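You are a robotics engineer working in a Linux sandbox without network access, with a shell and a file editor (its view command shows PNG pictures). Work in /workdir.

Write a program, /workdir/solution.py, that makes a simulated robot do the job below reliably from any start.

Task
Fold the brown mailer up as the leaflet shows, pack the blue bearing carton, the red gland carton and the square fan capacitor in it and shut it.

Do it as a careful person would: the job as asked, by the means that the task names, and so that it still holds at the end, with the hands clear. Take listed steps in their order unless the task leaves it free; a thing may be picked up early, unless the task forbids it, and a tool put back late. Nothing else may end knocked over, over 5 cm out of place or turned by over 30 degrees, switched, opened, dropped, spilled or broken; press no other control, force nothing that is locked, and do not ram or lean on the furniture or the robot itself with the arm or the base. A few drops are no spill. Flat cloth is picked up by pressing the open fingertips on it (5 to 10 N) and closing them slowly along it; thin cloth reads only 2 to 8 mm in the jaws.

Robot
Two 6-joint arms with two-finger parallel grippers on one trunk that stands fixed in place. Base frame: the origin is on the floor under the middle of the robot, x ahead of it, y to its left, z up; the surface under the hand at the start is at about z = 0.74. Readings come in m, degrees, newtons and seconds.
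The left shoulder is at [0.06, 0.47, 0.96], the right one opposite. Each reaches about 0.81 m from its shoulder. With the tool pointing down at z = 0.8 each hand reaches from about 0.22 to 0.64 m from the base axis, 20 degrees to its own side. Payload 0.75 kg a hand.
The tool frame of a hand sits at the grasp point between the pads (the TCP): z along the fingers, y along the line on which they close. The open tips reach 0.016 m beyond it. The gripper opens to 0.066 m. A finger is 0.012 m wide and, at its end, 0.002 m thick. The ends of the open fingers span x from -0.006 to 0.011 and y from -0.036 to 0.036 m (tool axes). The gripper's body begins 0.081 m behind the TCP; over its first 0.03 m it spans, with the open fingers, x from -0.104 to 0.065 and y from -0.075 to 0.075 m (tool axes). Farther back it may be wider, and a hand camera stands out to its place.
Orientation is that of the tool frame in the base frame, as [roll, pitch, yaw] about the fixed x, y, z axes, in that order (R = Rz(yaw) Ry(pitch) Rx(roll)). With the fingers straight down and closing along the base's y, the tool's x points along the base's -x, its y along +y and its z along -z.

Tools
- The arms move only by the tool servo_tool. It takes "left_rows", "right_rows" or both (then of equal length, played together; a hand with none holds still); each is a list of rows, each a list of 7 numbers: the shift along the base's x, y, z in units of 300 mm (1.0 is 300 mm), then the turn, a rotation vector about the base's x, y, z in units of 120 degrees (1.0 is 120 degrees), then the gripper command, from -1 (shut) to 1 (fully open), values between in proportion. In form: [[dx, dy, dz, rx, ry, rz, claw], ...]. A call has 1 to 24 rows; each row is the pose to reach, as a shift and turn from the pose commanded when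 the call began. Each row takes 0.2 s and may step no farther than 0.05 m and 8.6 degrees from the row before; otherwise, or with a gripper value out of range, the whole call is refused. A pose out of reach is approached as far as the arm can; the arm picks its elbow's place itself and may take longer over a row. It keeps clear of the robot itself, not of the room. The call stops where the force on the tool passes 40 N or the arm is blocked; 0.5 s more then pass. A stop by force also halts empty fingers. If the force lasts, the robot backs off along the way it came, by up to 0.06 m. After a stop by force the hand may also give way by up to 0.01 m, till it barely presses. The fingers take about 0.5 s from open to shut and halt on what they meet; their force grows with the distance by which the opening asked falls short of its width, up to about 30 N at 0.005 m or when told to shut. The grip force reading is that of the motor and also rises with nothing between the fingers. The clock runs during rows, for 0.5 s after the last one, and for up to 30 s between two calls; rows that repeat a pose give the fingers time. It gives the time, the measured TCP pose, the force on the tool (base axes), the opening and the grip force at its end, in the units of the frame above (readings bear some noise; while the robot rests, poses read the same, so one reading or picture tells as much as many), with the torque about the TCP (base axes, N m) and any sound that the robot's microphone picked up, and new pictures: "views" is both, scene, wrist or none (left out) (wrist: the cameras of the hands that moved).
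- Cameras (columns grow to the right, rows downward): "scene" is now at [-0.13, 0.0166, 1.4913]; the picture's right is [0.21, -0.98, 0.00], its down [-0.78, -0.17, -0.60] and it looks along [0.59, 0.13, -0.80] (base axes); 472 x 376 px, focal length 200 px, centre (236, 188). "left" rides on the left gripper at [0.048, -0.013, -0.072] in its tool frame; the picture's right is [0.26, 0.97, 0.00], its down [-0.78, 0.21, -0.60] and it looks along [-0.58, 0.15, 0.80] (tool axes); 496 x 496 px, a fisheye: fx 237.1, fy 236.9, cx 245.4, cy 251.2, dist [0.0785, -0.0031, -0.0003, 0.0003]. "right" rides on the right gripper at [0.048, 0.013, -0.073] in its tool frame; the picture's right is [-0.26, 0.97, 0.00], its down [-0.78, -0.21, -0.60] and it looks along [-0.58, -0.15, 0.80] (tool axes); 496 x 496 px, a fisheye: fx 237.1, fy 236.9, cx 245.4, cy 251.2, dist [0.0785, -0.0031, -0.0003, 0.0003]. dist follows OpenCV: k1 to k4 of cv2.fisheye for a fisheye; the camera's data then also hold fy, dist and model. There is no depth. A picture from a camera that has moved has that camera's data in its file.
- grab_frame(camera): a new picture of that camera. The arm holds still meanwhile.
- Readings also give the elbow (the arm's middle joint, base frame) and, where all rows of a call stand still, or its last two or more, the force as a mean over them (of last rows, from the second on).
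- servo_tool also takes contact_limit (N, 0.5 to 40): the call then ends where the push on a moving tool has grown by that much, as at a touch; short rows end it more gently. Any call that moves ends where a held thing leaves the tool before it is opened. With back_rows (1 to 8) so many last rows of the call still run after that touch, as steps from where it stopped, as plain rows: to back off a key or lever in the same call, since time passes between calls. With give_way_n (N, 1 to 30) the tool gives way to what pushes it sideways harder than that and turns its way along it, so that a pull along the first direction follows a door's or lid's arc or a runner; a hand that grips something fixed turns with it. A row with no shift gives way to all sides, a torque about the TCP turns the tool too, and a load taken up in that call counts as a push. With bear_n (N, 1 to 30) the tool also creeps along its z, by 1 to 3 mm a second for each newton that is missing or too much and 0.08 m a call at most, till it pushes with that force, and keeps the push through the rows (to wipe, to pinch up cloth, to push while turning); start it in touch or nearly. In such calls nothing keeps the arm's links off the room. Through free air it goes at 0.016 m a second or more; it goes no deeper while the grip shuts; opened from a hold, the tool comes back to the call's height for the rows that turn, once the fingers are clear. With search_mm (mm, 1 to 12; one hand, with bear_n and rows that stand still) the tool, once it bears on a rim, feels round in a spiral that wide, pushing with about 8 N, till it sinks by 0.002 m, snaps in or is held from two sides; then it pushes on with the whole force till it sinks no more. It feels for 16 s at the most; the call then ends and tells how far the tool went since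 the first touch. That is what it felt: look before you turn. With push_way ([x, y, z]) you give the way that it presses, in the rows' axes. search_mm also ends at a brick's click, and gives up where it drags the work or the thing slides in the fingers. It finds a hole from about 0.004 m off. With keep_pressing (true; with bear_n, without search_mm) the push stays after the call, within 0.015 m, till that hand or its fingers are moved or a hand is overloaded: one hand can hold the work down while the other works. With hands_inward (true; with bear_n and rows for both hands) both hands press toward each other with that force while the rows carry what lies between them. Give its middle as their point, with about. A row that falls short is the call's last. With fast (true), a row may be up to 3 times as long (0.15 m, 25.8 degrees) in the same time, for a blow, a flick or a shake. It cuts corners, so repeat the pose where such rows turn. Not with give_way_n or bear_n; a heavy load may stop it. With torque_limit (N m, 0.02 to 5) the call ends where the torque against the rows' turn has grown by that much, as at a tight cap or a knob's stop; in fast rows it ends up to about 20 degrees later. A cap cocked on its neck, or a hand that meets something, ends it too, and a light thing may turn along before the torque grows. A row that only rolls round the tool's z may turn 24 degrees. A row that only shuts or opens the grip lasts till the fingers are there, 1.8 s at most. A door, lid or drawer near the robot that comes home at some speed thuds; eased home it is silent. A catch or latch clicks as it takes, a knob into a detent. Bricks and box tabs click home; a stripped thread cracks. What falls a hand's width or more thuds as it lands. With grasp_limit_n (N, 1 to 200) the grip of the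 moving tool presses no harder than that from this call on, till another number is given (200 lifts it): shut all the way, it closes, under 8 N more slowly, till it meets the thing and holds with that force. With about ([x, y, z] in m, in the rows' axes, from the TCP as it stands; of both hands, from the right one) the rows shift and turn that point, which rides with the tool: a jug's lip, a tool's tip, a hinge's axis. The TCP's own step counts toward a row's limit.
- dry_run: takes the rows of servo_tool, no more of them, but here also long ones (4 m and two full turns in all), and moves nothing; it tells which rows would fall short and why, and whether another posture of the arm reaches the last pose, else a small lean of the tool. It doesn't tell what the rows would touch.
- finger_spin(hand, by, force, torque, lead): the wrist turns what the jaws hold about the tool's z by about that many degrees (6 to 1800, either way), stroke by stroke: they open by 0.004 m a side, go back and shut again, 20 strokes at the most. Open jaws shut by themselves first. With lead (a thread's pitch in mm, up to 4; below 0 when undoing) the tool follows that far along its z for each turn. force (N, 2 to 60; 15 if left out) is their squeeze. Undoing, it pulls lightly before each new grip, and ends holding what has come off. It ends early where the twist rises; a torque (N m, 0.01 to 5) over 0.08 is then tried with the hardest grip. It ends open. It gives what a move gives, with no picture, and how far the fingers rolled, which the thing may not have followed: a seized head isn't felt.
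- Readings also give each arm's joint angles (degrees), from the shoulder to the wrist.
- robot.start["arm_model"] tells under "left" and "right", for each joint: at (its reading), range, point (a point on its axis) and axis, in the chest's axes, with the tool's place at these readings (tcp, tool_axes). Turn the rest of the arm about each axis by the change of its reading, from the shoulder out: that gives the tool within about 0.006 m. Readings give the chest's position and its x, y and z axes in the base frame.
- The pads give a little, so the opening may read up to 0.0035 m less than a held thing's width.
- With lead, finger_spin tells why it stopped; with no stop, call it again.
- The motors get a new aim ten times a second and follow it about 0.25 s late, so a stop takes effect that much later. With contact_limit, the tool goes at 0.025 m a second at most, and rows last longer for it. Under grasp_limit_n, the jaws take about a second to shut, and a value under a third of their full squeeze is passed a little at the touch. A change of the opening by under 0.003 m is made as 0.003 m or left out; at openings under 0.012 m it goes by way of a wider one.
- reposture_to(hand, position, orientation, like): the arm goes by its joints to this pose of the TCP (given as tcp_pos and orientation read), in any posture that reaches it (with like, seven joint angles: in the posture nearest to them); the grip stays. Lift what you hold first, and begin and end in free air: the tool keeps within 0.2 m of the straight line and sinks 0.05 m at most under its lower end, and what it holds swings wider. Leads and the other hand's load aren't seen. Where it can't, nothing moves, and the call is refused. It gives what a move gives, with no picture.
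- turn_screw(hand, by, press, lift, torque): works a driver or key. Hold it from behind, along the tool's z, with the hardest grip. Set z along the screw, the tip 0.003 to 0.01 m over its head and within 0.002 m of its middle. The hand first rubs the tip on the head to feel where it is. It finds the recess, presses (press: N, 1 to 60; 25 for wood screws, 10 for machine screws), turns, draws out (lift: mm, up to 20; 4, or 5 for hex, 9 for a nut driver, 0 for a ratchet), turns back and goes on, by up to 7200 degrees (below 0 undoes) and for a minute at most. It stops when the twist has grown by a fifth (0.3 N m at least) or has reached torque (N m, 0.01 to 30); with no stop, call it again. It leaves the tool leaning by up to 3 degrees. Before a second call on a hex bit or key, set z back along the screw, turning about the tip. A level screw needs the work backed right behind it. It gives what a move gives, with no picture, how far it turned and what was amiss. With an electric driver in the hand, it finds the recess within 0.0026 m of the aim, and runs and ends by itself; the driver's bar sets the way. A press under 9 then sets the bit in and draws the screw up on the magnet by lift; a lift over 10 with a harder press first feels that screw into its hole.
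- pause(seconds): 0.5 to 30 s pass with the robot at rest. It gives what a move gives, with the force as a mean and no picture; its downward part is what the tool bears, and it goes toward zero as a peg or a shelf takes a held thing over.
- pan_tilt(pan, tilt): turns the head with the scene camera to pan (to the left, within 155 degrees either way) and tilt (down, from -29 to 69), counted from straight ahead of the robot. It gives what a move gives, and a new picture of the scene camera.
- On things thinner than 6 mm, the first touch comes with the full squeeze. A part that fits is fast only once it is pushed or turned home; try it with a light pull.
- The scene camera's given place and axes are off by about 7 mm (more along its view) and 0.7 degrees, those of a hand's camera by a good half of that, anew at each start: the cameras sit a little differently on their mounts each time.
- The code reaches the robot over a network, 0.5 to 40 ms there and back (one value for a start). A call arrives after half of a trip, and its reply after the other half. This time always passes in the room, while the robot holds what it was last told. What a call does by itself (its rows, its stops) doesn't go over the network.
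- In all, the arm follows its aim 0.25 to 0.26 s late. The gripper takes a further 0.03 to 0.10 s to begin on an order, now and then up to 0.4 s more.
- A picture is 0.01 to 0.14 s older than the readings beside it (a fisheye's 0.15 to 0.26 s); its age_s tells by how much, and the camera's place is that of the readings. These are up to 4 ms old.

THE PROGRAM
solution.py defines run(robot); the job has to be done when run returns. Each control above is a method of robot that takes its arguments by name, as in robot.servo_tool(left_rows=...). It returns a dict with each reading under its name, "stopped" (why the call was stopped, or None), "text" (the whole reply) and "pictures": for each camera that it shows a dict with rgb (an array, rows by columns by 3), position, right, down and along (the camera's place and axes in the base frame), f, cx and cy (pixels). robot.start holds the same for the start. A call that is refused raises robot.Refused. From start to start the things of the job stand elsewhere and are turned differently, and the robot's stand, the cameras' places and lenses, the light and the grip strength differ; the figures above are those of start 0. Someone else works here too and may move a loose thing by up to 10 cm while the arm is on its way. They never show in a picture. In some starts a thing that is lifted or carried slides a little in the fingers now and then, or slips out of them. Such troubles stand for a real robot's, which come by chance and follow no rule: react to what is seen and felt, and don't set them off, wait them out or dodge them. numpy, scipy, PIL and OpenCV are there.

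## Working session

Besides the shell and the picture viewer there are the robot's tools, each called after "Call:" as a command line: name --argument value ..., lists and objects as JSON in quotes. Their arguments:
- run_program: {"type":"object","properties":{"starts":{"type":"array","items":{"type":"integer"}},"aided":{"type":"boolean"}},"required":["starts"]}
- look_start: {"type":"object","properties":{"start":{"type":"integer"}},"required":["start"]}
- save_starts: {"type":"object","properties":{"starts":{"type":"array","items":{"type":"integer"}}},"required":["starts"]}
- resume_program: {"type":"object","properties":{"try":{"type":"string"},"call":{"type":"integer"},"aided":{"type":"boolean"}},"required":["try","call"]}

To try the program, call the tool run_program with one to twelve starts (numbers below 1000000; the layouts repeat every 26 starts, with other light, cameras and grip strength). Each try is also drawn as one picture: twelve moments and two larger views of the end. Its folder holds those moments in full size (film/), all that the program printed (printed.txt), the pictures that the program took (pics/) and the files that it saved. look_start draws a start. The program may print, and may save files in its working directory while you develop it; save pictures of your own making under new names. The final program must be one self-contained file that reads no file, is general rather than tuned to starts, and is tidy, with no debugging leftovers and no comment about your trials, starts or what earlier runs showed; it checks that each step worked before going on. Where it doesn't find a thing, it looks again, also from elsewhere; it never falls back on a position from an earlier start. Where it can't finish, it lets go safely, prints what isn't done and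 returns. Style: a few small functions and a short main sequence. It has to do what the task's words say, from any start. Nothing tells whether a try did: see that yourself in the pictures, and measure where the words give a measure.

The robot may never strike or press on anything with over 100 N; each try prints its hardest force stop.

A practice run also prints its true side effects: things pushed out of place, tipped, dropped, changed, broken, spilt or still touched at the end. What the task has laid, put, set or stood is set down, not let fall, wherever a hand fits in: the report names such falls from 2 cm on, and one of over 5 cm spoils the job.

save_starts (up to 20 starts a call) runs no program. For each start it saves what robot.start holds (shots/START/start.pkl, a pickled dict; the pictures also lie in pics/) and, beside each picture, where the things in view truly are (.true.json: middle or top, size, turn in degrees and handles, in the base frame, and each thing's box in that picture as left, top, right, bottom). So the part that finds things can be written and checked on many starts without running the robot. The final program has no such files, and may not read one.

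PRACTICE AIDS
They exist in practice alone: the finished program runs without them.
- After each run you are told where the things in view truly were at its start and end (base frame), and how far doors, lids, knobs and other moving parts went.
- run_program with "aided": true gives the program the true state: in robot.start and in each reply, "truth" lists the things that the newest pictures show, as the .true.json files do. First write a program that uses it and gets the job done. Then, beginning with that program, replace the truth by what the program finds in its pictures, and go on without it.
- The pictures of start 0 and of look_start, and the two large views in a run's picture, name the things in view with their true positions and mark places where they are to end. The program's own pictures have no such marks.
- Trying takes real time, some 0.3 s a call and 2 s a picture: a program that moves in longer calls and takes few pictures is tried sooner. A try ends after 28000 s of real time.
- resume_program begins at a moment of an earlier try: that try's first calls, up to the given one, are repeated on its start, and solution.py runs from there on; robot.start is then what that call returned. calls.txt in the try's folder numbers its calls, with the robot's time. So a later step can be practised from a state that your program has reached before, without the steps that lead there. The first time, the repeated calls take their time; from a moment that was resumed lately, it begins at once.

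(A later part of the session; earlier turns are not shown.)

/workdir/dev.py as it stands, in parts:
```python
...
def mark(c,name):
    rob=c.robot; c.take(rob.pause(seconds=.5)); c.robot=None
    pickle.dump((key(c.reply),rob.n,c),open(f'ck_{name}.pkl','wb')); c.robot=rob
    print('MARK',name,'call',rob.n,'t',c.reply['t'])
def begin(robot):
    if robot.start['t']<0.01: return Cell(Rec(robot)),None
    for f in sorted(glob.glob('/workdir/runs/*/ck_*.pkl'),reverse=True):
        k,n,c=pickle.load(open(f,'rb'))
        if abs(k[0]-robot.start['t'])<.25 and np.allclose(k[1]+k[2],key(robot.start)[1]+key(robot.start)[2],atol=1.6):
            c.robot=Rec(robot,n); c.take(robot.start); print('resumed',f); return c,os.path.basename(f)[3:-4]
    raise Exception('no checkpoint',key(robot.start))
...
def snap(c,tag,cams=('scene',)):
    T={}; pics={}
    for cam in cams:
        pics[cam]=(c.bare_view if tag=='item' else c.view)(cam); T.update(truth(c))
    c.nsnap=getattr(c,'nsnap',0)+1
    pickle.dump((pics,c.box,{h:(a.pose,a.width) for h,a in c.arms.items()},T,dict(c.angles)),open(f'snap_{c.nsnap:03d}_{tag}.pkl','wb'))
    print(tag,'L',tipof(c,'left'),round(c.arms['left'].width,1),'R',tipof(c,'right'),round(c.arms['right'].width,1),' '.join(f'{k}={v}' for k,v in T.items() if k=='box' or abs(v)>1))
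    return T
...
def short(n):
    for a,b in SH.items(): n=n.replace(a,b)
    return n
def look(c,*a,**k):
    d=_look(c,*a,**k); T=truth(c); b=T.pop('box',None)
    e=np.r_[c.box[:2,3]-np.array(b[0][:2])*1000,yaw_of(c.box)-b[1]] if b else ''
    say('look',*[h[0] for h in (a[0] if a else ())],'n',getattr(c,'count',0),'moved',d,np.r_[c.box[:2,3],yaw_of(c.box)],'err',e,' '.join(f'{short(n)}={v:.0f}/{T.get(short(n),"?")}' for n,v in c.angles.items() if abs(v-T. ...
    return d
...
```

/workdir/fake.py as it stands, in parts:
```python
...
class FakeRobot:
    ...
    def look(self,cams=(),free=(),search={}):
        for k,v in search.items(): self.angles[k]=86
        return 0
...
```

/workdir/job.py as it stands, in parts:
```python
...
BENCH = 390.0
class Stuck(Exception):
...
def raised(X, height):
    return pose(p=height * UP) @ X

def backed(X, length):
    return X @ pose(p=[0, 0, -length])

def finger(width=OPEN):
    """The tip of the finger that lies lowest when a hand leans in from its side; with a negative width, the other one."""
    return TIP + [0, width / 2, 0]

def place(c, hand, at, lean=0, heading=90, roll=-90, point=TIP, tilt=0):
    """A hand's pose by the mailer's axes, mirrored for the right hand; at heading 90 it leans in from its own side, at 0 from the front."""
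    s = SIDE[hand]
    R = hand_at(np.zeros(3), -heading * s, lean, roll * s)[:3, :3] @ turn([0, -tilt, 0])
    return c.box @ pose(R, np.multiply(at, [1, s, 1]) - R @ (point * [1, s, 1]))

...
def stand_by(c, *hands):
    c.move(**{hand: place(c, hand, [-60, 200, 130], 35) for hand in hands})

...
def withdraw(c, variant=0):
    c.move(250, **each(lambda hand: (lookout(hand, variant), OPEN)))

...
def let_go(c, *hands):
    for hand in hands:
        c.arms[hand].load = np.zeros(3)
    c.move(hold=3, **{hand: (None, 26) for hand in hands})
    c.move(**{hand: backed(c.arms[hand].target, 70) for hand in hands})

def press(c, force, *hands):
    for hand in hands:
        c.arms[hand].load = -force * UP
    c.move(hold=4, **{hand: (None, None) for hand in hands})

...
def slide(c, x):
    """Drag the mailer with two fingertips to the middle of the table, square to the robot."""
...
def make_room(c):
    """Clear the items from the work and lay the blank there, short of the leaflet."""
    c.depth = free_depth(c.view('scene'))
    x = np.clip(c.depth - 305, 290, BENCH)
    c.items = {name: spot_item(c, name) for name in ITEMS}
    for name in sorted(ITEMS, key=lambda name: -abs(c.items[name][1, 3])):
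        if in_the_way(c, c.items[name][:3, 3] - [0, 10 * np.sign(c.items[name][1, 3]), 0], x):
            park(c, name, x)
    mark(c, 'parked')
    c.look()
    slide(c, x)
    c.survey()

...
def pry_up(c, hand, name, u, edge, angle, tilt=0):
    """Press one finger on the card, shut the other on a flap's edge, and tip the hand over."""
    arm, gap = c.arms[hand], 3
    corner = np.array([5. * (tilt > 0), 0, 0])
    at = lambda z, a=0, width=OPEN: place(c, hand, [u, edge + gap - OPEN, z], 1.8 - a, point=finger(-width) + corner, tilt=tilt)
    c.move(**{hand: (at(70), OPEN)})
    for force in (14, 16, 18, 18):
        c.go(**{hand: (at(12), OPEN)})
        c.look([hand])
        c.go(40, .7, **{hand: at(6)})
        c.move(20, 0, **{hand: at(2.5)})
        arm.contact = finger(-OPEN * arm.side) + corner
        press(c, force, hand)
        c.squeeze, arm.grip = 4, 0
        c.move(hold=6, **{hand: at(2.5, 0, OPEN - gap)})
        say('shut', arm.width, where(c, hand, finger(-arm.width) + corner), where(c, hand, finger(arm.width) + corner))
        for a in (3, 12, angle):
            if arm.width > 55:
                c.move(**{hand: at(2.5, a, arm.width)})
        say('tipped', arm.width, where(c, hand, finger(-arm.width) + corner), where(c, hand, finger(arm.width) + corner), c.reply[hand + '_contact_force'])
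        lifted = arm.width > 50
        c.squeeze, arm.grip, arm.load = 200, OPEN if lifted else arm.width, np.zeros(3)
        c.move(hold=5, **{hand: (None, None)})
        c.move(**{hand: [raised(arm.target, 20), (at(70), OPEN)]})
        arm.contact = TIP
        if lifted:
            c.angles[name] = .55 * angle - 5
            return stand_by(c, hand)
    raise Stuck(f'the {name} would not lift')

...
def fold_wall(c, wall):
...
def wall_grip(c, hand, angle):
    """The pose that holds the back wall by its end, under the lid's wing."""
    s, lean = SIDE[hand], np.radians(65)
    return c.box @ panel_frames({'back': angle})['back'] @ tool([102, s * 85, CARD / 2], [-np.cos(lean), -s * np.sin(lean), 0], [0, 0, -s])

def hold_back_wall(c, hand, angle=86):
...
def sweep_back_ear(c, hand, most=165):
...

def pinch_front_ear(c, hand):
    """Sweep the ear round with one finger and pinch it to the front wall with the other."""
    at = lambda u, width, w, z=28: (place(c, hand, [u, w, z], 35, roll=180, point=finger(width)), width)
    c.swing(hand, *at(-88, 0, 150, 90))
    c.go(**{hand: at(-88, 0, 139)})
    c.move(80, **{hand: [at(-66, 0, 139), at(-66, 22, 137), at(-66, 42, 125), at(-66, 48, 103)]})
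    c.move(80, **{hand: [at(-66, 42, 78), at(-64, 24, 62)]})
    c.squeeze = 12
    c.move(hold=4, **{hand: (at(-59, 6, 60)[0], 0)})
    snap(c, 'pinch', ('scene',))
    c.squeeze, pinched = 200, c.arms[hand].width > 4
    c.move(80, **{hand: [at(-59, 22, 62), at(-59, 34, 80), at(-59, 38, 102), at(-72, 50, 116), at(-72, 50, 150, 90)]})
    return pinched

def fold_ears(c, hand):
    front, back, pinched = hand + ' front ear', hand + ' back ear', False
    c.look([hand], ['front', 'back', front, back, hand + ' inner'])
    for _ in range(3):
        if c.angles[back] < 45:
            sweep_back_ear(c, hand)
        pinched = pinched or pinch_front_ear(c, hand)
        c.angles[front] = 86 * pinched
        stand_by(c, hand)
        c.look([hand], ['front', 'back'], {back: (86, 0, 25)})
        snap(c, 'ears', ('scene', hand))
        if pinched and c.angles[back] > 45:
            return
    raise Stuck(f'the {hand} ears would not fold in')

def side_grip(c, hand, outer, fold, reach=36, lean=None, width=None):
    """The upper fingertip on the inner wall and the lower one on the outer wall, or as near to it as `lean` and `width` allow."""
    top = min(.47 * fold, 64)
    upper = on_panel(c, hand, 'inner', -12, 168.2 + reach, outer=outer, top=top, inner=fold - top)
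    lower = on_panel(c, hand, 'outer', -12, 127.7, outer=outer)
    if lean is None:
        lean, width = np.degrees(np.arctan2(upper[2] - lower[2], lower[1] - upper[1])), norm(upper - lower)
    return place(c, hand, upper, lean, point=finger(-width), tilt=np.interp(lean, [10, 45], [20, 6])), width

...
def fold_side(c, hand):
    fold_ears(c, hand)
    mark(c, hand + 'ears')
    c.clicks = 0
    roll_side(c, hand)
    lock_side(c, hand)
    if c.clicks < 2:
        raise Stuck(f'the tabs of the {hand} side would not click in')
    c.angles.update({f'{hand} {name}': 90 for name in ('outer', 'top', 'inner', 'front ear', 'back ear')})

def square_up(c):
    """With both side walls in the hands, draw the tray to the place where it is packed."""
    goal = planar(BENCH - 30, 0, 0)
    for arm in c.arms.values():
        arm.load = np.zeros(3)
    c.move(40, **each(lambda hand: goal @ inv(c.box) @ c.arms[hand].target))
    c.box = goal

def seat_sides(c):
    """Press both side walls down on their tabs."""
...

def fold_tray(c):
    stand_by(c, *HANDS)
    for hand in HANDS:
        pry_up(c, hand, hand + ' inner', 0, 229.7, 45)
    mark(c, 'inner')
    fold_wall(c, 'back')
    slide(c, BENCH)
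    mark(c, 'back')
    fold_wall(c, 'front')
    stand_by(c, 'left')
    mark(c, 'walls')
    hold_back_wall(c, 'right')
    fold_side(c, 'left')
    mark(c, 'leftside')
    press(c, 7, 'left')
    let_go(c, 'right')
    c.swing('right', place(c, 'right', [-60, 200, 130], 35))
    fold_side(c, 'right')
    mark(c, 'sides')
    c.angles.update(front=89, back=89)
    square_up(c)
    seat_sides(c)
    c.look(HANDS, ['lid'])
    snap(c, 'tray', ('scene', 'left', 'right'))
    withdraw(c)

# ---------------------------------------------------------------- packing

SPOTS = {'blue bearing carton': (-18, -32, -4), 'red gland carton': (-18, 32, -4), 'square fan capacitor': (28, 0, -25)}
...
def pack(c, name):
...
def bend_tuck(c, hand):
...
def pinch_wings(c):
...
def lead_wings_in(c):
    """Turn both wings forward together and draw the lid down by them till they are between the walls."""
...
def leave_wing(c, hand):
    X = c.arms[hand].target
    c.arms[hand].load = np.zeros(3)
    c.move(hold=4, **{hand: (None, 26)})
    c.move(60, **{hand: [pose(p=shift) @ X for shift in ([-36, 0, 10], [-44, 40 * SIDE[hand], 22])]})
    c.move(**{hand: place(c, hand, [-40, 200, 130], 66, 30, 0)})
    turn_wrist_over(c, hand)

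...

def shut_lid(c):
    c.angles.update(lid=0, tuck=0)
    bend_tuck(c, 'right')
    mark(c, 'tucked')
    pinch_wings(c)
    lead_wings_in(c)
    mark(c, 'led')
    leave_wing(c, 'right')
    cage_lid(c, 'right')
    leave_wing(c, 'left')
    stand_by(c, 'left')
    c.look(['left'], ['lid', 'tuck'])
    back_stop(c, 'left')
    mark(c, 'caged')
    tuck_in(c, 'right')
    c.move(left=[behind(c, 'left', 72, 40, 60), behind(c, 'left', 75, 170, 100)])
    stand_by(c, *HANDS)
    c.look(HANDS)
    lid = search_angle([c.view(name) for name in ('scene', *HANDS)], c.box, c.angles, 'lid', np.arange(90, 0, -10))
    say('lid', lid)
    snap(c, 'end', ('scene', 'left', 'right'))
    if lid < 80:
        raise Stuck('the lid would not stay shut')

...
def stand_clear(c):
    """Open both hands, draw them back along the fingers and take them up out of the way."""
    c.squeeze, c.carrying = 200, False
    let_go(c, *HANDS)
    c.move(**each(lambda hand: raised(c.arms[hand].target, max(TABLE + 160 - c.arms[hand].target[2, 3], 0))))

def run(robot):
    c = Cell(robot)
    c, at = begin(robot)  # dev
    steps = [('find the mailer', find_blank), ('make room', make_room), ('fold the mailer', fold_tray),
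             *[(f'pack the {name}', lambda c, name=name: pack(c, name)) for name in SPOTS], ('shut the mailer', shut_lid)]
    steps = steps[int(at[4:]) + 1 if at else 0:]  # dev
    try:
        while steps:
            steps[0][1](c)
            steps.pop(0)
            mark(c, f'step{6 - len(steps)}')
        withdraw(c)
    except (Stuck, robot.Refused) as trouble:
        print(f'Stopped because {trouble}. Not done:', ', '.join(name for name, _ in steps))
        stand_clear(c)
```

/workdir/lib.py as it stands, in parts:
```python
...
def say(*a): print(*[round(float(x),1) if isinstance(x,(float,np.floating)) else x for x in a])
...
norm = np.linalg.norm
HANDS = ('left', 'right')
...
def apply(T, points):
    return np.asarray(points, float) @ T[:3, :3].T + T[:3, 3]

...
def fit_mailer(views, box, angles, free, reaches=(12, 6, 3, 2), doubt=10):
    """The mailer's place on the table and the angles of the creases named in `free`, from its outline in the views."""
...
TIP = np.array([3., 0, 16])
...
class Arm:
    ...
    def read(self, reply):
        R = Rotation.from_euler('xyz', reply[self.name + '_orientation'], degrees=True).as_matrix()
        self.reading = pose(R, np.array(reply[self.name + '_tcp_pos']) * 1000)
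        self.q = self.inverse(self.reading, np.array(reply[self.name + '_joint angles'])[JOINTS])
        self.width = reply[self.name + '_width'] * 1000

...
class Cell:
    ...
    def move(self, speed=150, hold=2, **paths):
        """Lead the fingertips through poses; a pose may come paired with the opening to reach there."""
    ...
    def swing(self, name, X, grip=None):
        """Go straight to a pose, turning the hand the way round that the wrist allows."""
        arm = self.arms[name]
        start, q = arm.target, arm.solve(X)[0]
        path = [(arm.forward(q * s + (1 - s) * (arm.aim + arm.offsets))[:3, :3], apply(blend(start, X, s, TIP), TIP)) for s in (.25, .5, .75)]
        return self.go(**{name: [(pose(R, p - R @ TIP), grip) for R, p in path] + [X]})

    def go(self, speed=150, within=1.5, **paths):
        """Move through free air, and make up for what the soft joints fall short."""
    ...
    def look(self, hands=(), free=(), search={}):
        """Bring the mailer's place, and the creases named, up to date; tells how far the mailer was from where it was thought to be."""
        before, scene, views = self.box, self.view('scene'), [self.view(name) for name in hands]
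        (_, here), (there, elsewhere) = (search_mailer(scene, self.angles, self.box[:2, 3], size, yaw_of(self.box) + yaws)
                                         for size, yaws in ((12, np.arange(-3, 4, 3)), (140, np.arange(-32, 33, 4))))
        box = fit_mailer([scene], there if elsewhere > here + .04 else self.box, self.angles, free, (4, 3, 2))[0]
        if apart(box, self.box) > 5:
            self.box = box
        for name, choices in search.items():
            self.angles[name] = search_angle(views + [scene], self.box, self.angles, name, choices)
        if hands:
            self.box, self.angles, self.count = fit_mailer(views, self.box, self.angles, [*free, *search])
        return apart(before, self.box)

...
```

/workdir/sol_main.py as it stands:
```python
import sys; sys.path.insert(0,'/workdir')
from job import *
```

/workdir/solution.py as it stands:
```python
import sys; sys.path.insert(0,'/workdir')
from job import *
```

```bash
cd /workdir && sed -n 295,358p lib.py; echo -------; sed -n 303,350p job.py
```

```text
# ---------------------------------------------------------------- the arms

TIP = np.array([3., 0, 16])
OPEN = 66.
DEAD_BAND = np.array([.2, 1.1, .45, .25, .25, .25])
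STIFFNESS = np.array([1.5, 4.6, 6, .3, 1.2, .3])
JOINTS = [0, 1, 3, 4, 5, 6]
STATIONS = [([50, 150, 160], -30, -15, 0), ([-10, 150, 105], -60, 0, 0), ([100, 170, 100], -100, 0, 0),
            ([10, 140, 80], -100, 45, 0), ([70, 150, 80], -10, -15, 0), ([40, 130, 80], -80, 10, -60)]

BODY = np.array([[30, 76, -72], [30, -76, -72], [-38, 76, -72], [-38, -76, -72], [66, 0, -70], [-113, 22, -94], [-113, -22, -94]])
BULK = np.array([[[-15, -52, -20], [16, 52, 16]], [[-27, -62, -72], [30, 62, -20]], [[-38, -76, -103], [30, 76, -72]],
                 [[30, -31, -92], [66, 31, -70]], [[-113, -22, -135], [-38, 22, -94]], [[-37, -37, -230], [37, 37, -103]]])
FINGER = np.array([[[-2, 0, 16], [8, 0, 16], [8, 2, 16], [-2, 2, 16]], [[-27, 6, -50], [26, 6, -50], [26, 30, -50], [-27, 30, -50]],
                   [[-27, 6, -66], [20, 6, -66], [20, 75, -62], [-27, 75, -66]], [[-5, 20, -32], [20, 20, -32], [20, 75, -32], [-5, 75, -32]]])
LEANS = (0, 12, -12, 25, -25, 38)

def finger_edges(width):
    """Points on the outline of both fingers as the hand's camera sees it, with tangents and outward ways."""
    out = []
    for s in (1, -1):
        a, b, inner, heel, outer, core = (np.array([x, s * (y + width / 2), z]) for x, y, z in (
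            (8, 0, 16), (-1.8, 0, 16), (-23.5, 6, -44.5), (8, 2.1, 16), (16.2, 19.6, -24.5), (2, 4, 0)))
        for p, q, steps in ((a, b, np.linspace(.25, .75, 5)), (b, inner, np.linspace(.08, .9, 14)), (heel, outer, np.linspace(.08, .8, 14))):
            out += [[p + t * (q - p), unit(q - p), (p + t * (q - p) - core) * .1] for t in steps]
    return np.array(out).transpose(1, 0, 2)

class Arm:
    load = borne = np.zeros(3)
    contact = TIP

    def __init__(self, name, start):
        self.name, self.side = name, SIDE[name]
        model, chest = start['arm_model'][name], np.array(start['chest position'])
        self.zero, self.limits = np.array(model['at'])[JOINTS], np.array(model['range'])[JOINTS]
        self.points, self.axes = (np.array(model['point'])[JOINTS] + chest) * 1000, unit(np.array(model['axis'])[JOINTS])
        self.tool = pose(Rotation.from_matrix(np.array(model['tool_axes']).T).as_matrix(), (model['tcp'] + chest) * 1000)
        self.offsets, self.bias, self.grip = np.zeros(6), np.array([0, -1., 0, 0, 0, 0]), OPEN
        self.read(start)
        self.mount = inv(self.reading) @ stated_camera(start['pictures'][name])
        self.mount[:3, 3] = 48.3, -12.8 * self.side, -73
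        self.command, self.aim, self.trail = self.reading, self.q, np.zeros(6)

    def forward(self, q, jacobian=False):
        T, points, axes = np.eye(4), [], []
        for point, axis, angle in zip(self.points, self.axes, q - self.zero):
            points.append(apply(T, point))
            axes.append(T[:3, :3] @ axis)
            T = T @ about(point, axis * angle)
        T = T @ self.tool
        if jacobian:
            return T, np.vstack([np.transpose(axes), np.radians(np.cross(axes, T[:3, 3] - points).T)])
        return T

    def inverse(self, X, q, spare=0):
        weights = np.array([3, 3, 3, 1, 1, 1])
        for _ in range(25):
            T, J = self.forward(q, True)
            e, J = np.r_[turn_of(X[:3, :3] @ T[:3, :3].T), X[:3, 3] - T[:3, 3]] * weights, J * weights[:, None]
            if abs(e).max() < .01:
                break
            step = np.linalg.solve(J.T @ J + .01 * np.eye(6), J.T @ e)
            q = q + step * min(1, 15 / abs(step).max())
            q[:5] = np.clip(q[:5], *self.limits[:5].T)
-------
    return pinch(c, *HANDS)

def raise_wall(c, wall, most=160):
    """Hold a wall by both ears and roll it far past upright, since the crease springs back."""
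    arc = lambda a, b: each(lambda hand: [ear_grip(c, hand, wall, t) for t in np.linspace(a, b, int(abs(b - a) / 9) + 2)[1:]])
    c.move(**arc(0, most))
    snap(c, 'over', ('scene',))
    c.move(**arc(most, 90))
    let_go(c, *HANDS)
    c.angles.update({wall: 84, f'left {wall} ear': -5, f'right {wall} ear': -5})
    c.look(HANDS, [f'{hand} {wall} ear' for hand in HANDS], {wall: np.arange(0, 100, 12)})
    snap(c, 'free', ('scene', 'left'))

def fold_wall(c, wall):
    flip = lambda: [c.jump(hand, place(c, hand, [60, 220, 130], 50), True) for hand in HANDS if wall == 'back']
    stand_by(c, *HANDS)
    for hand in HANDS:
        pry_up(c, hand, f'{hand} {wall} ear', 80 * WALLS[wall], 147.3, 33, tilt=30 * (wall == 'back'))
    mark(c, wall + 'pried')
    flip()
    for _ in range(3):
        if pinch_ears(c, wall):
            break
        let_go(c, *HANDS)
    else:
        raise Stuck(f'the ears of the {wall} wall could not be held')
    raise_wall(c, wall)
    c.move(**each(lambda hand: place(c, hand, [60 * WALLS[wall], 240, 130], 50)))
    flip()
    if c.angles[wall] < 70:
        raise Stuck(f'the {wall} wall would not stay up')

def wall_grip(c, hand, angle):
    """The pose that holds the back wall by its end, under the lid's wing."""
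    s, lean = SIDE[hand], np.radians(65)
    return c.box @ panel_frames({'back': angle})['back'] @ tool([102, s * 85, CARD / 2], [-np.cos(lean), -s * np.sin(lean), 0], [0, 0, -s])

def hold_back_wall(c, hand, angle=86):
    for _ in range(3):
        c.swing(hand, raised(backed(wall_grip(c, hand, c.angles['back']), 85), 10), 32)
        c.look(HANDS, ['back', 'lid'])
        c.go(80, **{hand: [backed(wall_grip(c, hand, c.angles['back']), length) for length in (50, 0)]})
        if pinch(c, hand):
            c.arms[hand].load, c.angles['back'] = -7 * UP, angle
            return c.move(**{hand: wall_grip(c, hand, angle)})
        let_go(c, hand)
    raise Stuck('the back wall could not be held')
```

```bash
cd /workdir && ls runs | tail -8; cat runs/046_start0/printed.txt | cut -c1-260 | tail -60
```

```text
041_start25
042_start25
043_start25
044_start25
045_start25
046_start0
046_start12
046_start7
shut 61.2 [ -0.1 169.1   2.5] [  0.3 230.2   1.1]
   F 146.8 l[-6. 17. 22.]
tipped 59.4 [ -0.1 167.9   3.7] [ -0.  212.   43.5] [-6.2, 17.0, 22.5]
look r n 114 moved 3.6 [371.9  -0.6   0.5] err [0.9 4.4 0.5] Linner=20/15.9
shut 61.5 [ -0.5 168.8   2.5] [ -0.2 230.3   1.2]
   F 175.3 r[ -9. -18.  24.]
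tipped 59.7 [ -0.5 167.6   3.6] [ -0.6 211.8  43.8] [-8.7, -18.4, 24.5]
MARK inner call 150 t 183.3
look l n 97 moved 2.6 [371.1   1.7   0.6] err [-0.9  5.7  0.6] Linner=20/15.9 Rinner=20/15.9
shut 61.5 [80.3 86.5  2.3] [ 78.9 147.9   0.2]
tipped 58.9 [79.8 86.   3.3] [ 78.1 137.3  32.2] [-0.3, 11.2, 19.1]
look r n 105 moved 4.1 [370.7  -2.2   0.8] err [-0.3  3.8  0.8] Linner=20/15.8 Rinner=20/15.9
shut 60.0 [79.5 87.7  2.9] [ 78.2 147.6   0.8]
tipped 57.7 [78.9 87.5  3.5] [ 77.3 138.1  31.2] [-3.2, -17.4, 20.0]
MARK backpried call 189 t 238.7
look l r n 419 moved 4.9 [371.4   2.4   1. ] err [0.4 5.4 1. ] Linner=20/15.8 Rinner=20/15.9
pinch 2.0 2.0
over L [ 23.9 102.8  26.9] 2.9 R [  21.5 -104.1   27. ] 2.9 box=([0.368, -0.003, 0.742], 0.0, 1) LbackE=-33.8 RbackE=-34.8 Lwing=1.1 Linner=15.8 Rinner=15.9
look l r n 333 moved 5.1 [366.8   1.2   0.8] err [0.8 3.2 0.8] Linner=20/15.8 Rinner=20/15.9 LbackE=-8/-3.6 RbackE=-11/-5.2
free L [ 61.9 167.1  79.1] 25.8 R [  60.6 -165.7   78.3] 25.8 box=([0.366, -0.002, 0.742], 0.0, 0) Lwing=1.1 LbackE=-3.6 RbackE=-5.2 Rinner=15.9 Linner=15.8
look l r n 98 moved 1.3 [367.1   2.3   0.9] err [1.1 4.3 0.9] Linner=20/15.8 Rinner=20/15.9 LbackE=-8/-3.6 RbackE=-11/-5.2
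look l r n 279 moved 3.5 [386.7  -0.3  -0.1] err [0.7 4.7 0.9] Linner=20/15.8 Rinner=20/15.9 LbackE=-8/-3.7 RbackE=-11/-5.2
MARK back call 229 t 301.0
look l n 109 moved 1.2 [387.2   0.7  -0.1] err [1.2 5.7 0.9] Linner=20/15.8 Rinner=20/15.9 LbackE=-8/-3.7
shut 63.5 [-78.4  84.    2.8] [-78.9 147.5   0.8]
tipped 56.8 [-78.4  87.7   3.2] [-78.8 136.4  32.4] [-5.9, 16.6, 21.7]
look r n 81 moved 3.8 [387.6  -3.   -0.2] err [0.6 4.  0.8] Linner=20/15.8 Rinner=20/15.9 RbackE=-11/-5.3
shut 61.2 [-80.8  86.4   2.4] [-80.4 147.6   0.7]
tipped 51.9 [-81.   88.2   3.8] [-81.3 132.6  30.5] [-2.5, -12.7, 16.8]
MARK frontpried call 266 t 352.9
look l r n 300 moved 6.8 [389.6   3.3  -0.4] err [1.6 5.3 0.6] Linner=20/15.8 Rinner=20/15.9 LbackE=-8/-3.8 RbackE=-11/-5.3
pinch 11.6 4.9
over L [-16.4 108.   22.9] 6.1 R [-18.3 -98.4  34.2] 2.9 box=([0.393, 0.016, 0.741], 2.0, 0) RfrontE=-38.0 LfrontE=-47.9 Rinner=15.8 LbackE=-3.9 Linner=15.8 RbackE=-5.3 front=151.7
look l r n 288 moved 12.9 [391.5  15.7  -0.7] err [0.5 4.7 0.3] Linner=20/15.8 Rinner=20/15.8 LbackE=-8/-3.9 RbackE=-11/-5.3
free L [-60.5 145.8  93.8] 26.4 R [ -58.7 -170.7   89.4] 25.8 box=([0.391, 0.011, 0.741], -1.0, 0) LfrontE=-11.1 RfrontE=-7.3 Rinner=15.8 Linner=15.8 LbackE=-3.9 RbackE=-5.3 front=81.4
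MARK walls call 293 t 393.9
look l r n 347 moved 0.8 [392.   15.2  -0.7] err [1.  4.2 0.3] Linner=20/15.8 Rinner=20/15.8 RbackE=-11/-5.3 lid=25/-0.1
pinch 2.3
look l n 177 moved 10.0 [397.7  18.8   1.5] err [6.7 7.8 2.5] Linner=24/15.8 Rinner=20/15.8 RbackE=-11/-5.5 lid=25/-0.2
swept L [41.2 55.2 35.2] 0.0 R [ 47.7 -91.7  47.9] 2.0 box=([0.391, 0.01, 0.742], -1.0, 0) LbackE=170.1 RbackE=-4.3 back=87.7 LfrontE=-11.2
pinch L [-64.1  70.1  15.8] 4.6 R [  60.5 -105.9   47.8] 3.2 box=([0.394, -0.011, 0.743], 6.0, 1) LfrontE=109.3 RbackE=12.7 LbackE=87.4 back=90.9 Linner=15.8 front=92.5
look l n 181 moved 17.5 [400.3   4.    3.1] err [ 8.3 -1.   3.1] Linner=24/15.8 Rinner=20/15.8 RbackE=-11/4.4 LfrontE=86/56.0 lid=25/-0.2
ears L [-57.6 217.3 130.9] 49.6 R [ 46.2 -82.6  48.1] 2.3 box=([0.392, 0.005, 0.741], 0.0, 0) RbackE=4.4 back=88.8 Rinner=15.8 RfrontE=-7.4 Linner=15.8 LfrontE=56.0 front=81.5
MARK leftears call 328 t 444.6
   !! 460.4 ['stopped in row 4 (left hand): the held thing left the tool; the commanded pose is now the measured one']
   !! 463.4 ['stopped in row 4 (left hand): the held thing left the tool; the commanded pose is now the measured one']
pinch 26.7
shut L [-9.1 86.8 47.2] 26.7 R [ 50.2 -89.1  47.7] 2.3 box=([0.396, -0.002, 0.741], 0.0, 0) Ltop=27.2 Linner=110.2 Louter=89.3 RbackE=3.5 LfrontE=89.2 LbackE=89.5 back=88.3
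rock2 L [-7.8 86.8 55.7] 24.4 R [ 51.3 -89.7  47.9] 2.3 box=([0.397, -0.001, 0.744], 0.0, 1) Ltop=25.3 Linner=111.1 RbackE=3.1 Louter=89.4 LfrontE=89.2 LbackE=89.5 Router=1.4 back=88.4
rock8 L [-8.4 88.  57.9] 22.6 R [ 51.3 -89.6  48. ] 2.3 box=([0.397, -0.001, 0.744], 0.0, 2) Ltop=24.5 Linner=111.6 RbackE=3.2 Louter=89.4 LfrontE=89.2 LbackE=89.5 Router=1.6 back=88.4
rock0 L [-6.7 88.1 60.1] 22.0 R [ 51.3 -89.8  47.9] 2.3 box=([0.398, -0.001, 0.745], 0.0, 2) Ltop=24.4 Linner=111.9 RbackE=2.7 Louter=89.4 LfrontE=89.2 LbackE=89.5 Router=2.0 back=88.5
rock-7 L [-6.6 87.  60.9] 22.6 R [ 51.6 -90.1  47.9] 2.3 box=([0.398, -0.001, 0.745], 0.0, 2) Ltop=23.9 Linner=111.8 RbackE=2.7 Louter=90.4 LfrontE=91.4 LbackE=90.0 Router=2.0 back=88.5
rock4 L [-6.7 89.1 58. ] 19.4 R [ 51.4 -90.7  47.8] 2.3 box=([0.398, -0.002, 0.742], 0.0, 0) Ltop=23.2 Linner=112.1 RbackE=2.7 Louter=89.4 LfrontE=89.3 LbackE=89.5 back=88.5
rock11 L [-7.8 89.9 59.3] 18.3 R [ 51.4 -90.6  47.8] 2.3 box=([0.397, -0.003, 0.742], 0.0, 0) Ltop=22.4 Linner=112.1 RbackE=2.9 Louter=89.4 LfrontE=89.3 LbackE=89.5 back=88.5
rock-2 L [-6.3 88.9 59.9] 17.7 R [ 51.7 -91.2  47.7] 2.3 box=([0.399, -0.003, 0.742], 0.0, 0) Ltop=21.5 Linner=112.3 RbackE=2.6 Louter=90.3 LfrontE=91.2 LbackE=89.8 back=88.5
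rock-10 L [-6.3 88.7 60.8] 18.3 R [ 51.8 -91.2  47.7] 2.3 box=([0.399, -0.003, 0.741], 0.0, 0) Ltop=21.0 Linner=112.6 RbackE=2.6 Louter=90.4 LfrontE=91.4 LbackE=90.0 back=88.5 front=66.3
rock14 L [-5.2 90.8 64.3] 12.5 R [ 52.8 -92.2  47.9] 2.3 box=([0.4, -0.004, 0.741], 0.0, 0) Ltop=18.0 RbackE=2.6 Linner=113.4 Louter=90.4 LfrontE=91.2 LbackE=90.1 back=88.5
rock-13 L [-3.7 89.3 68.3] 8.7 R [ 53.8 -93.4  47.7] 2.3 box=([0.401, -0.005, 0.741], 0.0, 0) Ltop=18.1 RbackE=2.7 Linner=113.0 Louter=90.4 LfrontE=91.4 LbackE=90.6 back=88.6
   !! 490.7 ['stopped in row 6 (left hand): the held thing left the tool; the commanded pose is now the measured one']
Stopped because the tabs of the left side would not click in. Not done: fold the mailer, pack the blue bearing carton, pack the red gland carton, pack the square fan capacitor, shut the mailer
```

```bash
cd /workdir && for s in 12 7; do echo == $s; grep -A22 'MARK frontpried' runs/046_start$s/printed.txt | cut -c1-240; done; sed -n 283,295p lib.py
```

```text
== 12
MARK frontpried call 316 t 447.3
look l r n 307 moved 9.9 [389.8  10.2  -0.4] err [ 7.8 -0.8 -0.4] Rinner=20/15.2 LbackE=1/-3.8 RbackE=0/-3.4
pinch 1.8 2.8
over L [-22.6 101.2  26.3] 2.4 R [ -20.1 -102.3   24.9] 2.4 box=([0.385, 0.01, 0.741], 0.0, 0) LfrontE=-38.3 RfrontE=-38.4 Linner=17.4 Rinner=15.2 RbackE=-3.4 LbackE=-3.9 front=150.8
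look l r n 257 moved 1.9 [390.3   8.9  -0. ] err [ 6.3 -1.1 -0. ] Rinner=20/15.2 LbackE=1/-3.9 RbackE=0/-3.5
free L [-59.1 157.8  92.5] 25.9 R [ -57.4 -156.4   90.9] 25.9 box=([0.384, 0.01, 0.741], 0.0, 0) RfrontE=-8.2 LfrontE=-7.9 Rinner=15.2 Linner=17.4 RbackE=-3.5 LbackE=-3.9
MARK walls call 342 t 493.1
look l r n 318 moved 1.2 [390.4   9.8  -0.2] err [ 6.4 -0.2 -0.2] Rinner=20/15.2 RbackE=0/-3.5
pinch 1.8
look l n 193 moved 5.0 [388.5   6.4   0.4] err [ 6.5 -1.6 -0.6] Rinner=20/15.1 RbackE=0/-3.5 LfrontE=0/-7.9
swept L [41.7 58.7 34.2] 0.0 R [ 58.2 -84.5  46.7] 1.8 box=([0.381, 0.007, 0.741], 1.0, 0) LbackE=168.1 RbackE=-3.5 back=87.3 LfrontE=-8.0
pinch L [-63.6  69.7  15.1] 5.6 R [ 70.4 -97.8  46.5] 3.2 box=([0.383, -0.015, 0.743], 8.0, 1) LfrontE=110.8 RbackE=2.5 LbackE=86.5 back=89.1 Linner=17.4 front=92.6
look l n 248 moved 7.7 [385.5   1.9   2. ] err [ 6.5 -1.1 -0. ] Rinner=20/15.1 RbackE=0/-3.2 LfrontE=86/64.9
ears L [-53.5 208.1 130.8] 50.0 R [ 59.  -83.6  46.6] 1.8 box=([0.379, 0.004, 0.741], 2.0, 0) RbackE=-3.2 Rwing=1.5 back=87.2 Rinner=15.1 RfrontE=-8.4 Linner=17.4 LfrontE=64.9
MARK leftears call 381 t 549.9
   !! 567.5 ['stopped in row 5 (left hand): the held thing left the tool; the commanded pose is now the measured one']
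pinch 28.7
shut L [-10.3  85.1  46.1] 28.7 R [ 59.4 -84.9  46.6] 1.8 box=([0.38, 0.002, 0.741], 2.0, 0) Ltop=27.1 Linner=109.4 Louter=89.3 RbackE=-3.2 LfrontE=89.2 LbackE=89.4 Rwing=1.4 back=87.2 front=67.0
rock2 L [-8.4 84.4 53.9] 25.5 R [ 61.5 -87.1  46.9] 1.8 box=([0.382, 0.001, 0.743], 2.0, 1) Ltop=24.9 Linner=111.1 RbackE=-3.2 Louter=89.4 LfrontE=89.2 Rwing=1.4 Router=1.1 back=87.3 front=67.2
rock8 L [-8.2 86.  56. ] 22.7 R [ 61.6 -87.3  46.9] 1.8 box=([0.383, 0.001, 0.743], 2.0, 1) Ltop=23.3 Linner=112.0 RbackE=-3.2 Louter=89.4 LfrontE=89.3 Rwing=1.4 Router=1.1 back=87.3 front=67.2
rock0 L [-7.3 85.8 58.5] 21.7 R [ 61.6 -87.5  46.9] 1.8 box=([0.383, 0.001, 0.743], 2.0, 1) Ltop=23.7 Linner=111.7 RbackE=-3.2 Louter=89.6 LfrontE=89.7 Rwing=1.4 Router=1.3 back=87.3 front=67.2
rock-7 L [-7.  85.1 59.2] 22.7 R [ 61.8 -87.7  46.6] 1.8 box=([0.383, 0.001, 0.743], 1.0, 1) Ltop=23.0 Linner=110.8 RbackE=-3.2 Louter=90.5 LfrontE=91.9 Rwing=1.4 Router=1.3 back=87.3 front=67.4
rock4 L [-6.8 87.3 57.8] 18.2 R [ 62.2 -88.2  46.5] 1.8 box=([0.384, 0.0, 0.741], 2.0, 0) Ltop=21.6 Linner=113.2 RbackE=-3.2 Louter=89.5 LfrontE=89.3 Rwing=1.4 back=87.3
== 7
MARK frontpried call 299 t 392.6
look l r n 380 moved 1.9 [389.8  -5.3   0.4] err [3.8 1.7 0.4] Rinner=20/16.7 LbackE=0/-4.2 RbackE=0/-3.9
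pinch 1.9 1.9
over L [-19.6 101.1  26.8] 2.9 R [ -20.2 -103.1   25.3] 2.6 box=([0.39, -0.01, 0.741], -1.0, 0) LfrontE=-38.7 RfrontE=-38.3 Linner=17.3 Rinner=16.7 RbackE=-4.0 LbackE=-4.3 front=150.6
look l r n 259 moved 3.8 [391.7  -7.5  -0.2] err [ 2.7  3.5 -0.2] Rinner=20/16.7 LbackE=0/-4.3 RbackE=0/-4.0
free L [-59.8 158.3  94.3] 25.9 R [ -58.3 -157.4   91.9] 25.9 box=([0.389, -0.011, 0.741], 0.0, 0) RfrontE=-8.0 LfrontE=-8.9 Rinner=16.7 Linner=17.3 RbackE=-4.0 LbackE=-4.3
MARK walls call 324 t 435.7
look l r n 392 moved 0.8 [392.1  -8.   -0.4] err [ 3.1  3.  -0.4] Rinner=20/16.7 RbackE=0/-4.0
pinch 1.9
look l n 258 moved 3.3 [391.4 -11.2  -0.3] err [ 3.4  1.8 -0.3] Rinner=20/16.7 RbackE=0/-4.1 LfrontE=-0/-9.0
swept L [41.6 58.8 35.3] 0.0 R [ 57.1 -83.8  46.5] 1.9 box=([0.386, -0.014, 0.741], 0.0, 0) LbackE=169.5 RbackE=-4.1 back=87.4 LfrontE=-9.0
pinch L [-56.2  62.2  23.7] 0.0 R [ 56.2 -84.5  46.1] 2.2 box=([0.381, -0.017, 0.741], 3.0, 0) LfrontE=152.5 RbackE=-3.7 LbackE=87.2 front=66.4 back=86.8
look l n 233 moved 6.8 [387.4 -13.8   1. ] err [4.4 1.2 0. ] Rinner=20/16.7 RbackE=0/-3.7 LfrontE=0/86.5
ears L [-50.1 204.8 132.1] 49.6 R [ 57.6 -83.   46.4] 1.9 box=([0.383, -0.015, 0.741], 1.0, 0) RbackE=-3.7 back=87.3 Rinner=16.7 RfrontE=-8.1 Linner=17.3 LfrontE=86.5
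pinch L [-57.3  61.7  25.4] 0.0 R [ 57.3 -83.4  46.3] 1.9 box=([0.381, -0.017, 0.741], 2.0, 0) LfrontE=160.9 RbackE=-3.7 front=62.8 LbackE=87.2 back=86.9
look l n 247 moved 2.2 [385.3 -13.6   1.1] err [3.3 1.4 0.1] Rinner=20/16.7 RbackE=0/-3.7 LfrontE=0/94.2
ears L [-58.5 202.  131.9] 50.2 R [ 58.5 -83.4  46.3] 1.9 box=([0.382, -0.015, 0.741], 1.0, 0) RbackE=-3.7 back=86.9 Rinner=16.7 RfrontE=-8.1 Linner=17.2 LfrontE=94.2
pinch L [-57.3  62.1  24.7] 0.0 R [ 58.6 -83.7  46.3] 1.9 box=([0.38, -0.017, 0.741], 2.0, 0) LfrontE=161.8 RbackE=-3.8 front=62.8 LbackE=87.1 back=86.7
look l n 269 moved 0.8 [384.6 -13.4   1.2] err [3.6 1.6 0.2] Rinner=20/16.7 RbackE=0/-3.8 LfrontE=0/97.3
ears L [-59.  200.8 132.2] 49.6 R [ 58.4 -83.5  46.3] 1.9 box=([0.381, -0.015, 0.741], 1.0, 0) RbackE=-3.8 back=86.9 Rinner=16.7 RfrontE=-8.1 Linner=17.2 LfrontE=97.3
Stopped because the left ears would not fold in. Not done: fold the mailer, pack the blue bearing carton, pack the red gland carton, pack the square fan capacitor, shut the mailer
    for reach in reaches:
        matches = [outline_matches(pic, T, panel_frames(state(x)[1]), reach) for (pic, _), T in zip(views, bases(x))]
        scale = max(.5, reach / 4)
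        x = least_squares(lambda x: np.r_[np.arctan(misfit(x) / scale) * scale, x / spread * .5], x, x_scale=spread, max_nfev=8).x
    return *state(x), int((abs(misfit(x)) < 1).sum())

def search_angle(views, box, angles, name, choices):
    """The angle of one crease at which the mailer best covers the card that the views show."""
    shades = [card_shade(pic['rgb'].astype(np.float32)) for pic, _ in views]
    scores = [sum((cover(pic, inv(camera) @ box, panel_frames({**angles, name: a})) * shade).sum() for (pic, camera), shade in zip(views, shades)) for a in choices]
    return choices[int(np.argmax(scores))]

# ---------------------------------------------------------------- the arms
```

```bash
cd /workdir && cp job.py job_046.py && python3 - <<'EOF'
import re
s=open('job.py').read()
def rep(a,b,n=1):
    global s
    assert s.count(a)>=1,a
    s=s.replace(a,b) if n==0 else s.replace(a,b,n)
rep("c.angles[name] = .55 * angle - 5","c.angles[name] = .46 * angle - 5")
rep("c.move(**arc(most, 90))","c.move(**arc(most, 100))")
rep("c.angles.update({wall: 84, f'left {wall} ear': -5, f'right {wall} ear': -5})\n    c.look(HANDS, [f'{hand} {wall} ear' for hand in HANDS], {wall: np.arange(0, 100, 12)})",
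    "c.angles.update({wall: 86, f'left {wall} ear': -6, f'right {wall} ear': -6})\n    c.look(HANDS, search={wall: np.arange(2, 100, 12)})")
rep("""        c.swing(hand, raised(backed(wall_grip(c, hand, c.angles['back']), 85), 10), 32)
        c.look(HANDS, ['back', 'lid'])
""","""        c.swing(hand, raised(backed(wall_grip(c, hand, c.angles['back']), 85), 10), 32)
""")
rep("""        let_go(c, hand)
    raise Stuck('the back wall could not be held')""","""        let_go(c, hand)
        c.swing(hand, place(c, hand, [-60, 200, 130], 35))
        c.look(HANDS, ['back'])
    raise Stuck('the back wall could not be held')""")
a=s.index("def pinch_front_ear"); b=s.index("def side_grip")
s=s[:a]+'''def pinch_front_ear(c, hand):
    """Sweep the ear round with one finger and pinch it to the front wall with the other."""
    at = lambda u, width, w, z=28: (place(c, hand, [u, w, z], 35, roll=180, point=finger(width)), width)
    arm = c.arms[hand]
    c.swing(hand, *at(-92, 0, 150, 90))
    c.go(**{hand: at(-92, 0, 139)})
    c.move(80, **{hand: [at(-76, 0, 139), at(-76, 32, 137), at(-76, 52, 125), at(-76, 58, 103)]})
    c.move(80, **{hand: [at(-76, 52, 78), at(-72, 32, 62)]})
    c.squeeze = 12
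    c.move(hold=4, **{hand: (at(-56, 6, 60)[0], 0)})
    snap(c, 'pinch', ('scene',))
    c.squeeze, pinched = 200, 4 < arm.width < 10 and norm(apply(arm.pose, TIP) - apply(arm.target, TIP)) < 9
    c.move(80, **{hand: [at(-56, 22, 62), at(-56, 34, 80), at(-56, 38, 102), at(-72, 50, 116), at(-72, 50, 150, 90)]})
    return pinched

def fold_ears(c, hand):
    front, back, pinched = hand + ' front ear', hand + ' back ear', False
    c.look([hand], ['front'])
    for _ in range(3):
        if c.angles[back] < 45:
            sweep_back_ear(c, hand)
        pinched = pinched or pinch_front_ear(c, hand)
        c.angles[front] = 86 * pinched
        stand_by(c, hand)
        c.look([hand], ['front'], {back: (86, 0, 25)})
        snap(c, 'ears', ('scene', hand))
        if pinched and c.angles[back] > 45:
            return
    raise Stuck(f'the {hand} ears would not fold in')

'''+s[b:]
a=s.index("def fold_tray"); b=s.index("# ---------------------------------------------------------------- packing")
s=s[:a]+'''def loosen_sides(c):
    """Bend the ends of the side walls up a little, so that a finger gets under them later."""
    stand_by(c, *HANDS)
    for hand in HANDS:
        pry_up(c, hand, hand + ' inner', 0, 229.7, 45)

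def fold_back(c):
    fold_wall(c, 'back')
    slide(c, BENCH)

def fold_front(c):
    fold_wall(c, 'front')
    stand_by(c, 'left')

def fold_left(c):
    hold_back_wall(c, 'right')
    fold_side(c, 'left')

def fold_right(c):
    press(c, 7, 'left')
    let_go(c, 'right')
    c.swing('right', place(c, 'right', [-60, 200, 130], 35))
    fold_side(c, 'right')

def finish_tray(c):
    c.angles.update(front=89, back=89)
    square_up(c)
    seat_sides(c)
    c.look(HANDS, ['lid'])
    snap(c, 'tray', ('scene', 'left', 'right'))
    withdraw(c)

'''+s[b:]
rep("    mark(c, hand + 'ears')\n","")
rep("    mark(c, wall + 'pried')\n","")
rep("    mark(c, 'parked')\n","")
a=s.index("def shut_lid"); b=s.index("    leave_wing(c, 'right')\n    cage_lid")
s=s[:a]+'''def fold_tuck(c):
    c.angles.update(lid=0, tuck=0)
    bend_tuck(c, 'right')

def fold_wings(c):
    pinch_wings(c)
    lead_wings_in(c)

def shut_lid(c):
'''+s[b:]
rep("    mark(c, 'caged')\n","")
a=s.index("def run(robot)")
s=s[:a]+'''STEPS = [('find the mailer', find_blank), ('make room', make_room), ('loosen the side walls', loosen_sides),
         ('raise the back wall', fold_back), ('raise the front wall', fold_front),
         ('fold the left side', fold_left), ('fold the right side', fold_right), ('seat the side walls', finish_tray),
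         *[(f'pack the {name}', lambda c, name=name: pack(c, name)) for name in SPOTS],
         ('bend the tuck flap', fold_tuck), ('fold the wings in', fold_wings), ('shut the lid', shut_lid)]

def run(robot):
    c, steps = Cell(robot), list(STEPS)
    c, steps = resume(robot, steps)  # dev
    try:
        while steps:
            steps[0][1](c)
            steps.pop(0)
            mark(c, f's{len(STEPS) - len(steps)}')
        withdraw(c)
    except (Stuck, robot.Refused) as trouble:
        print(f'Stopped because {trouble}. Not done:', ', '.join(name for name, _ in steps))
        stand_clear(c)
'''
open('job.py','w').write(s)

s=open('lib.py').read()
rep("""        if hands:
            self.box, self.angles, self.count = fit_mailer(views, self.box, self.angles, [*free, *search])
""","""        free = [*free, *search]
        while hands:
            box, angles, self.count = fit_mailer(views, self.box, self.angles, free)
            steady = [name for name in free if abs(angles[name] - self.angles.get(name, 0)) < 18]
            if steady == free:
                self.box, self.angles = box, angles
                break
            say('wild', {name: round(angles[name]) for name in free})
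            free = steady
""")
open('lib.py','w').write(s)

s=open('dev.py').read()
s+='''
OLD={'inner':3,'back':4,'walls':5,'leftside':6,'sides':7,'tray':8,'red':11,'tucked':12,'led':13,'step1':1,'step2':2}
def resume(robot,steps):
    import dev
    c,at=dev.begin(robot)
    k=0 if not at else OLD[at] if at in OLD else int(at[1:])
    return c,steps[k:int(os.environ.get('UNTIL',UNTIL[0]))]
UNTIL=[99]
'''
rep("if abs(v-T.get(short(n),v))>3))","if abs(v-T.get(short(n),v))>4 or n in [*(a[1] if len(a)>1 else ()),*k.get('search',())]))")
open('dev.py','w').write(s)
EOF
grep -n "mark(" job.py; cp sol_main.py solution.py; UNTIL=8 python3 fake.py back 2>&1 | tail -30
```

```text
690:            mark(c, f's{len(STEPS) - len(steps)}')
Traceback (most recent call last):
  File "/workdir/fake.py", line 99, in <module>
    import solution; solution.run(c.robot)
                     ~~~~~~~~~~~~^^^^^^^^^
  File "/workdir/job.py", line 684, in run
    c, steps = Cell(robot), list(STEPS)
               ~~~~^^^^^^^
  File "/workdir/lib.py", line 418, in __init__
    self.robot, self.reply = robot, robot.start
                                    ^^^^^^^^^^^
AttributeError: 'FakeRobot' object has no attribute 'start'
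```

```bash
cd /workdir && python3 - <<'EOF'
s=open('job.py').read()
s=s.replace("""            steps.pop(0)
            mark(c, f's{len(STEPS) - len(steps)}')
""","""            mark(c, f's{STEPS.index(steps[0]) + 1}')
            steps.pop(0)
""")
open('job.py','w').write(s)
s=open('fake.py').read()
s=s.replace("    import solution; solution.run","    import job; job.Cell=lambda r:c\n    import solution; solution.run")
open('fake.py','w').write(s)
EOF
UNTIL=8 python3 fake.py back 2>&1 | tail -30
```

```text
MARK s5 35
  roll_side:408 {'l dq': 16}
  roll_side:408 {'l dq': 21}
MARK s6 67
  roll_side:408 {'r dq': 16}
  roll_side:408 {'r dq': 21}
MARK s7 99
  seat_sides:445 {'l dq': 22, 'r dq': 22}
MARK s8 107
```

```bash
cd /workdir && python3 - <<'EOF'
s=open('dev.py').read()
s+='''
import builtins, sys
_print=builtins.print
def quiet(*a,**k):
    with open('log.txt','a') as f: _print(*a,file=f)
    if str(a[0]).startswith('Stopped'): _print(*a)
_begin=begin
def begin(robot):
    builtins.print=quiet
    return _begin(robot)
'''
open('dev.py','w').write(s)
EOF
UNTIL=6 python3 fake.py back 2>&1 | tail -3
```

```text
  roll_side:408 {'l dq': 16}
  roll_side:408 {'l dq': 21}
MARK s6 67
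```

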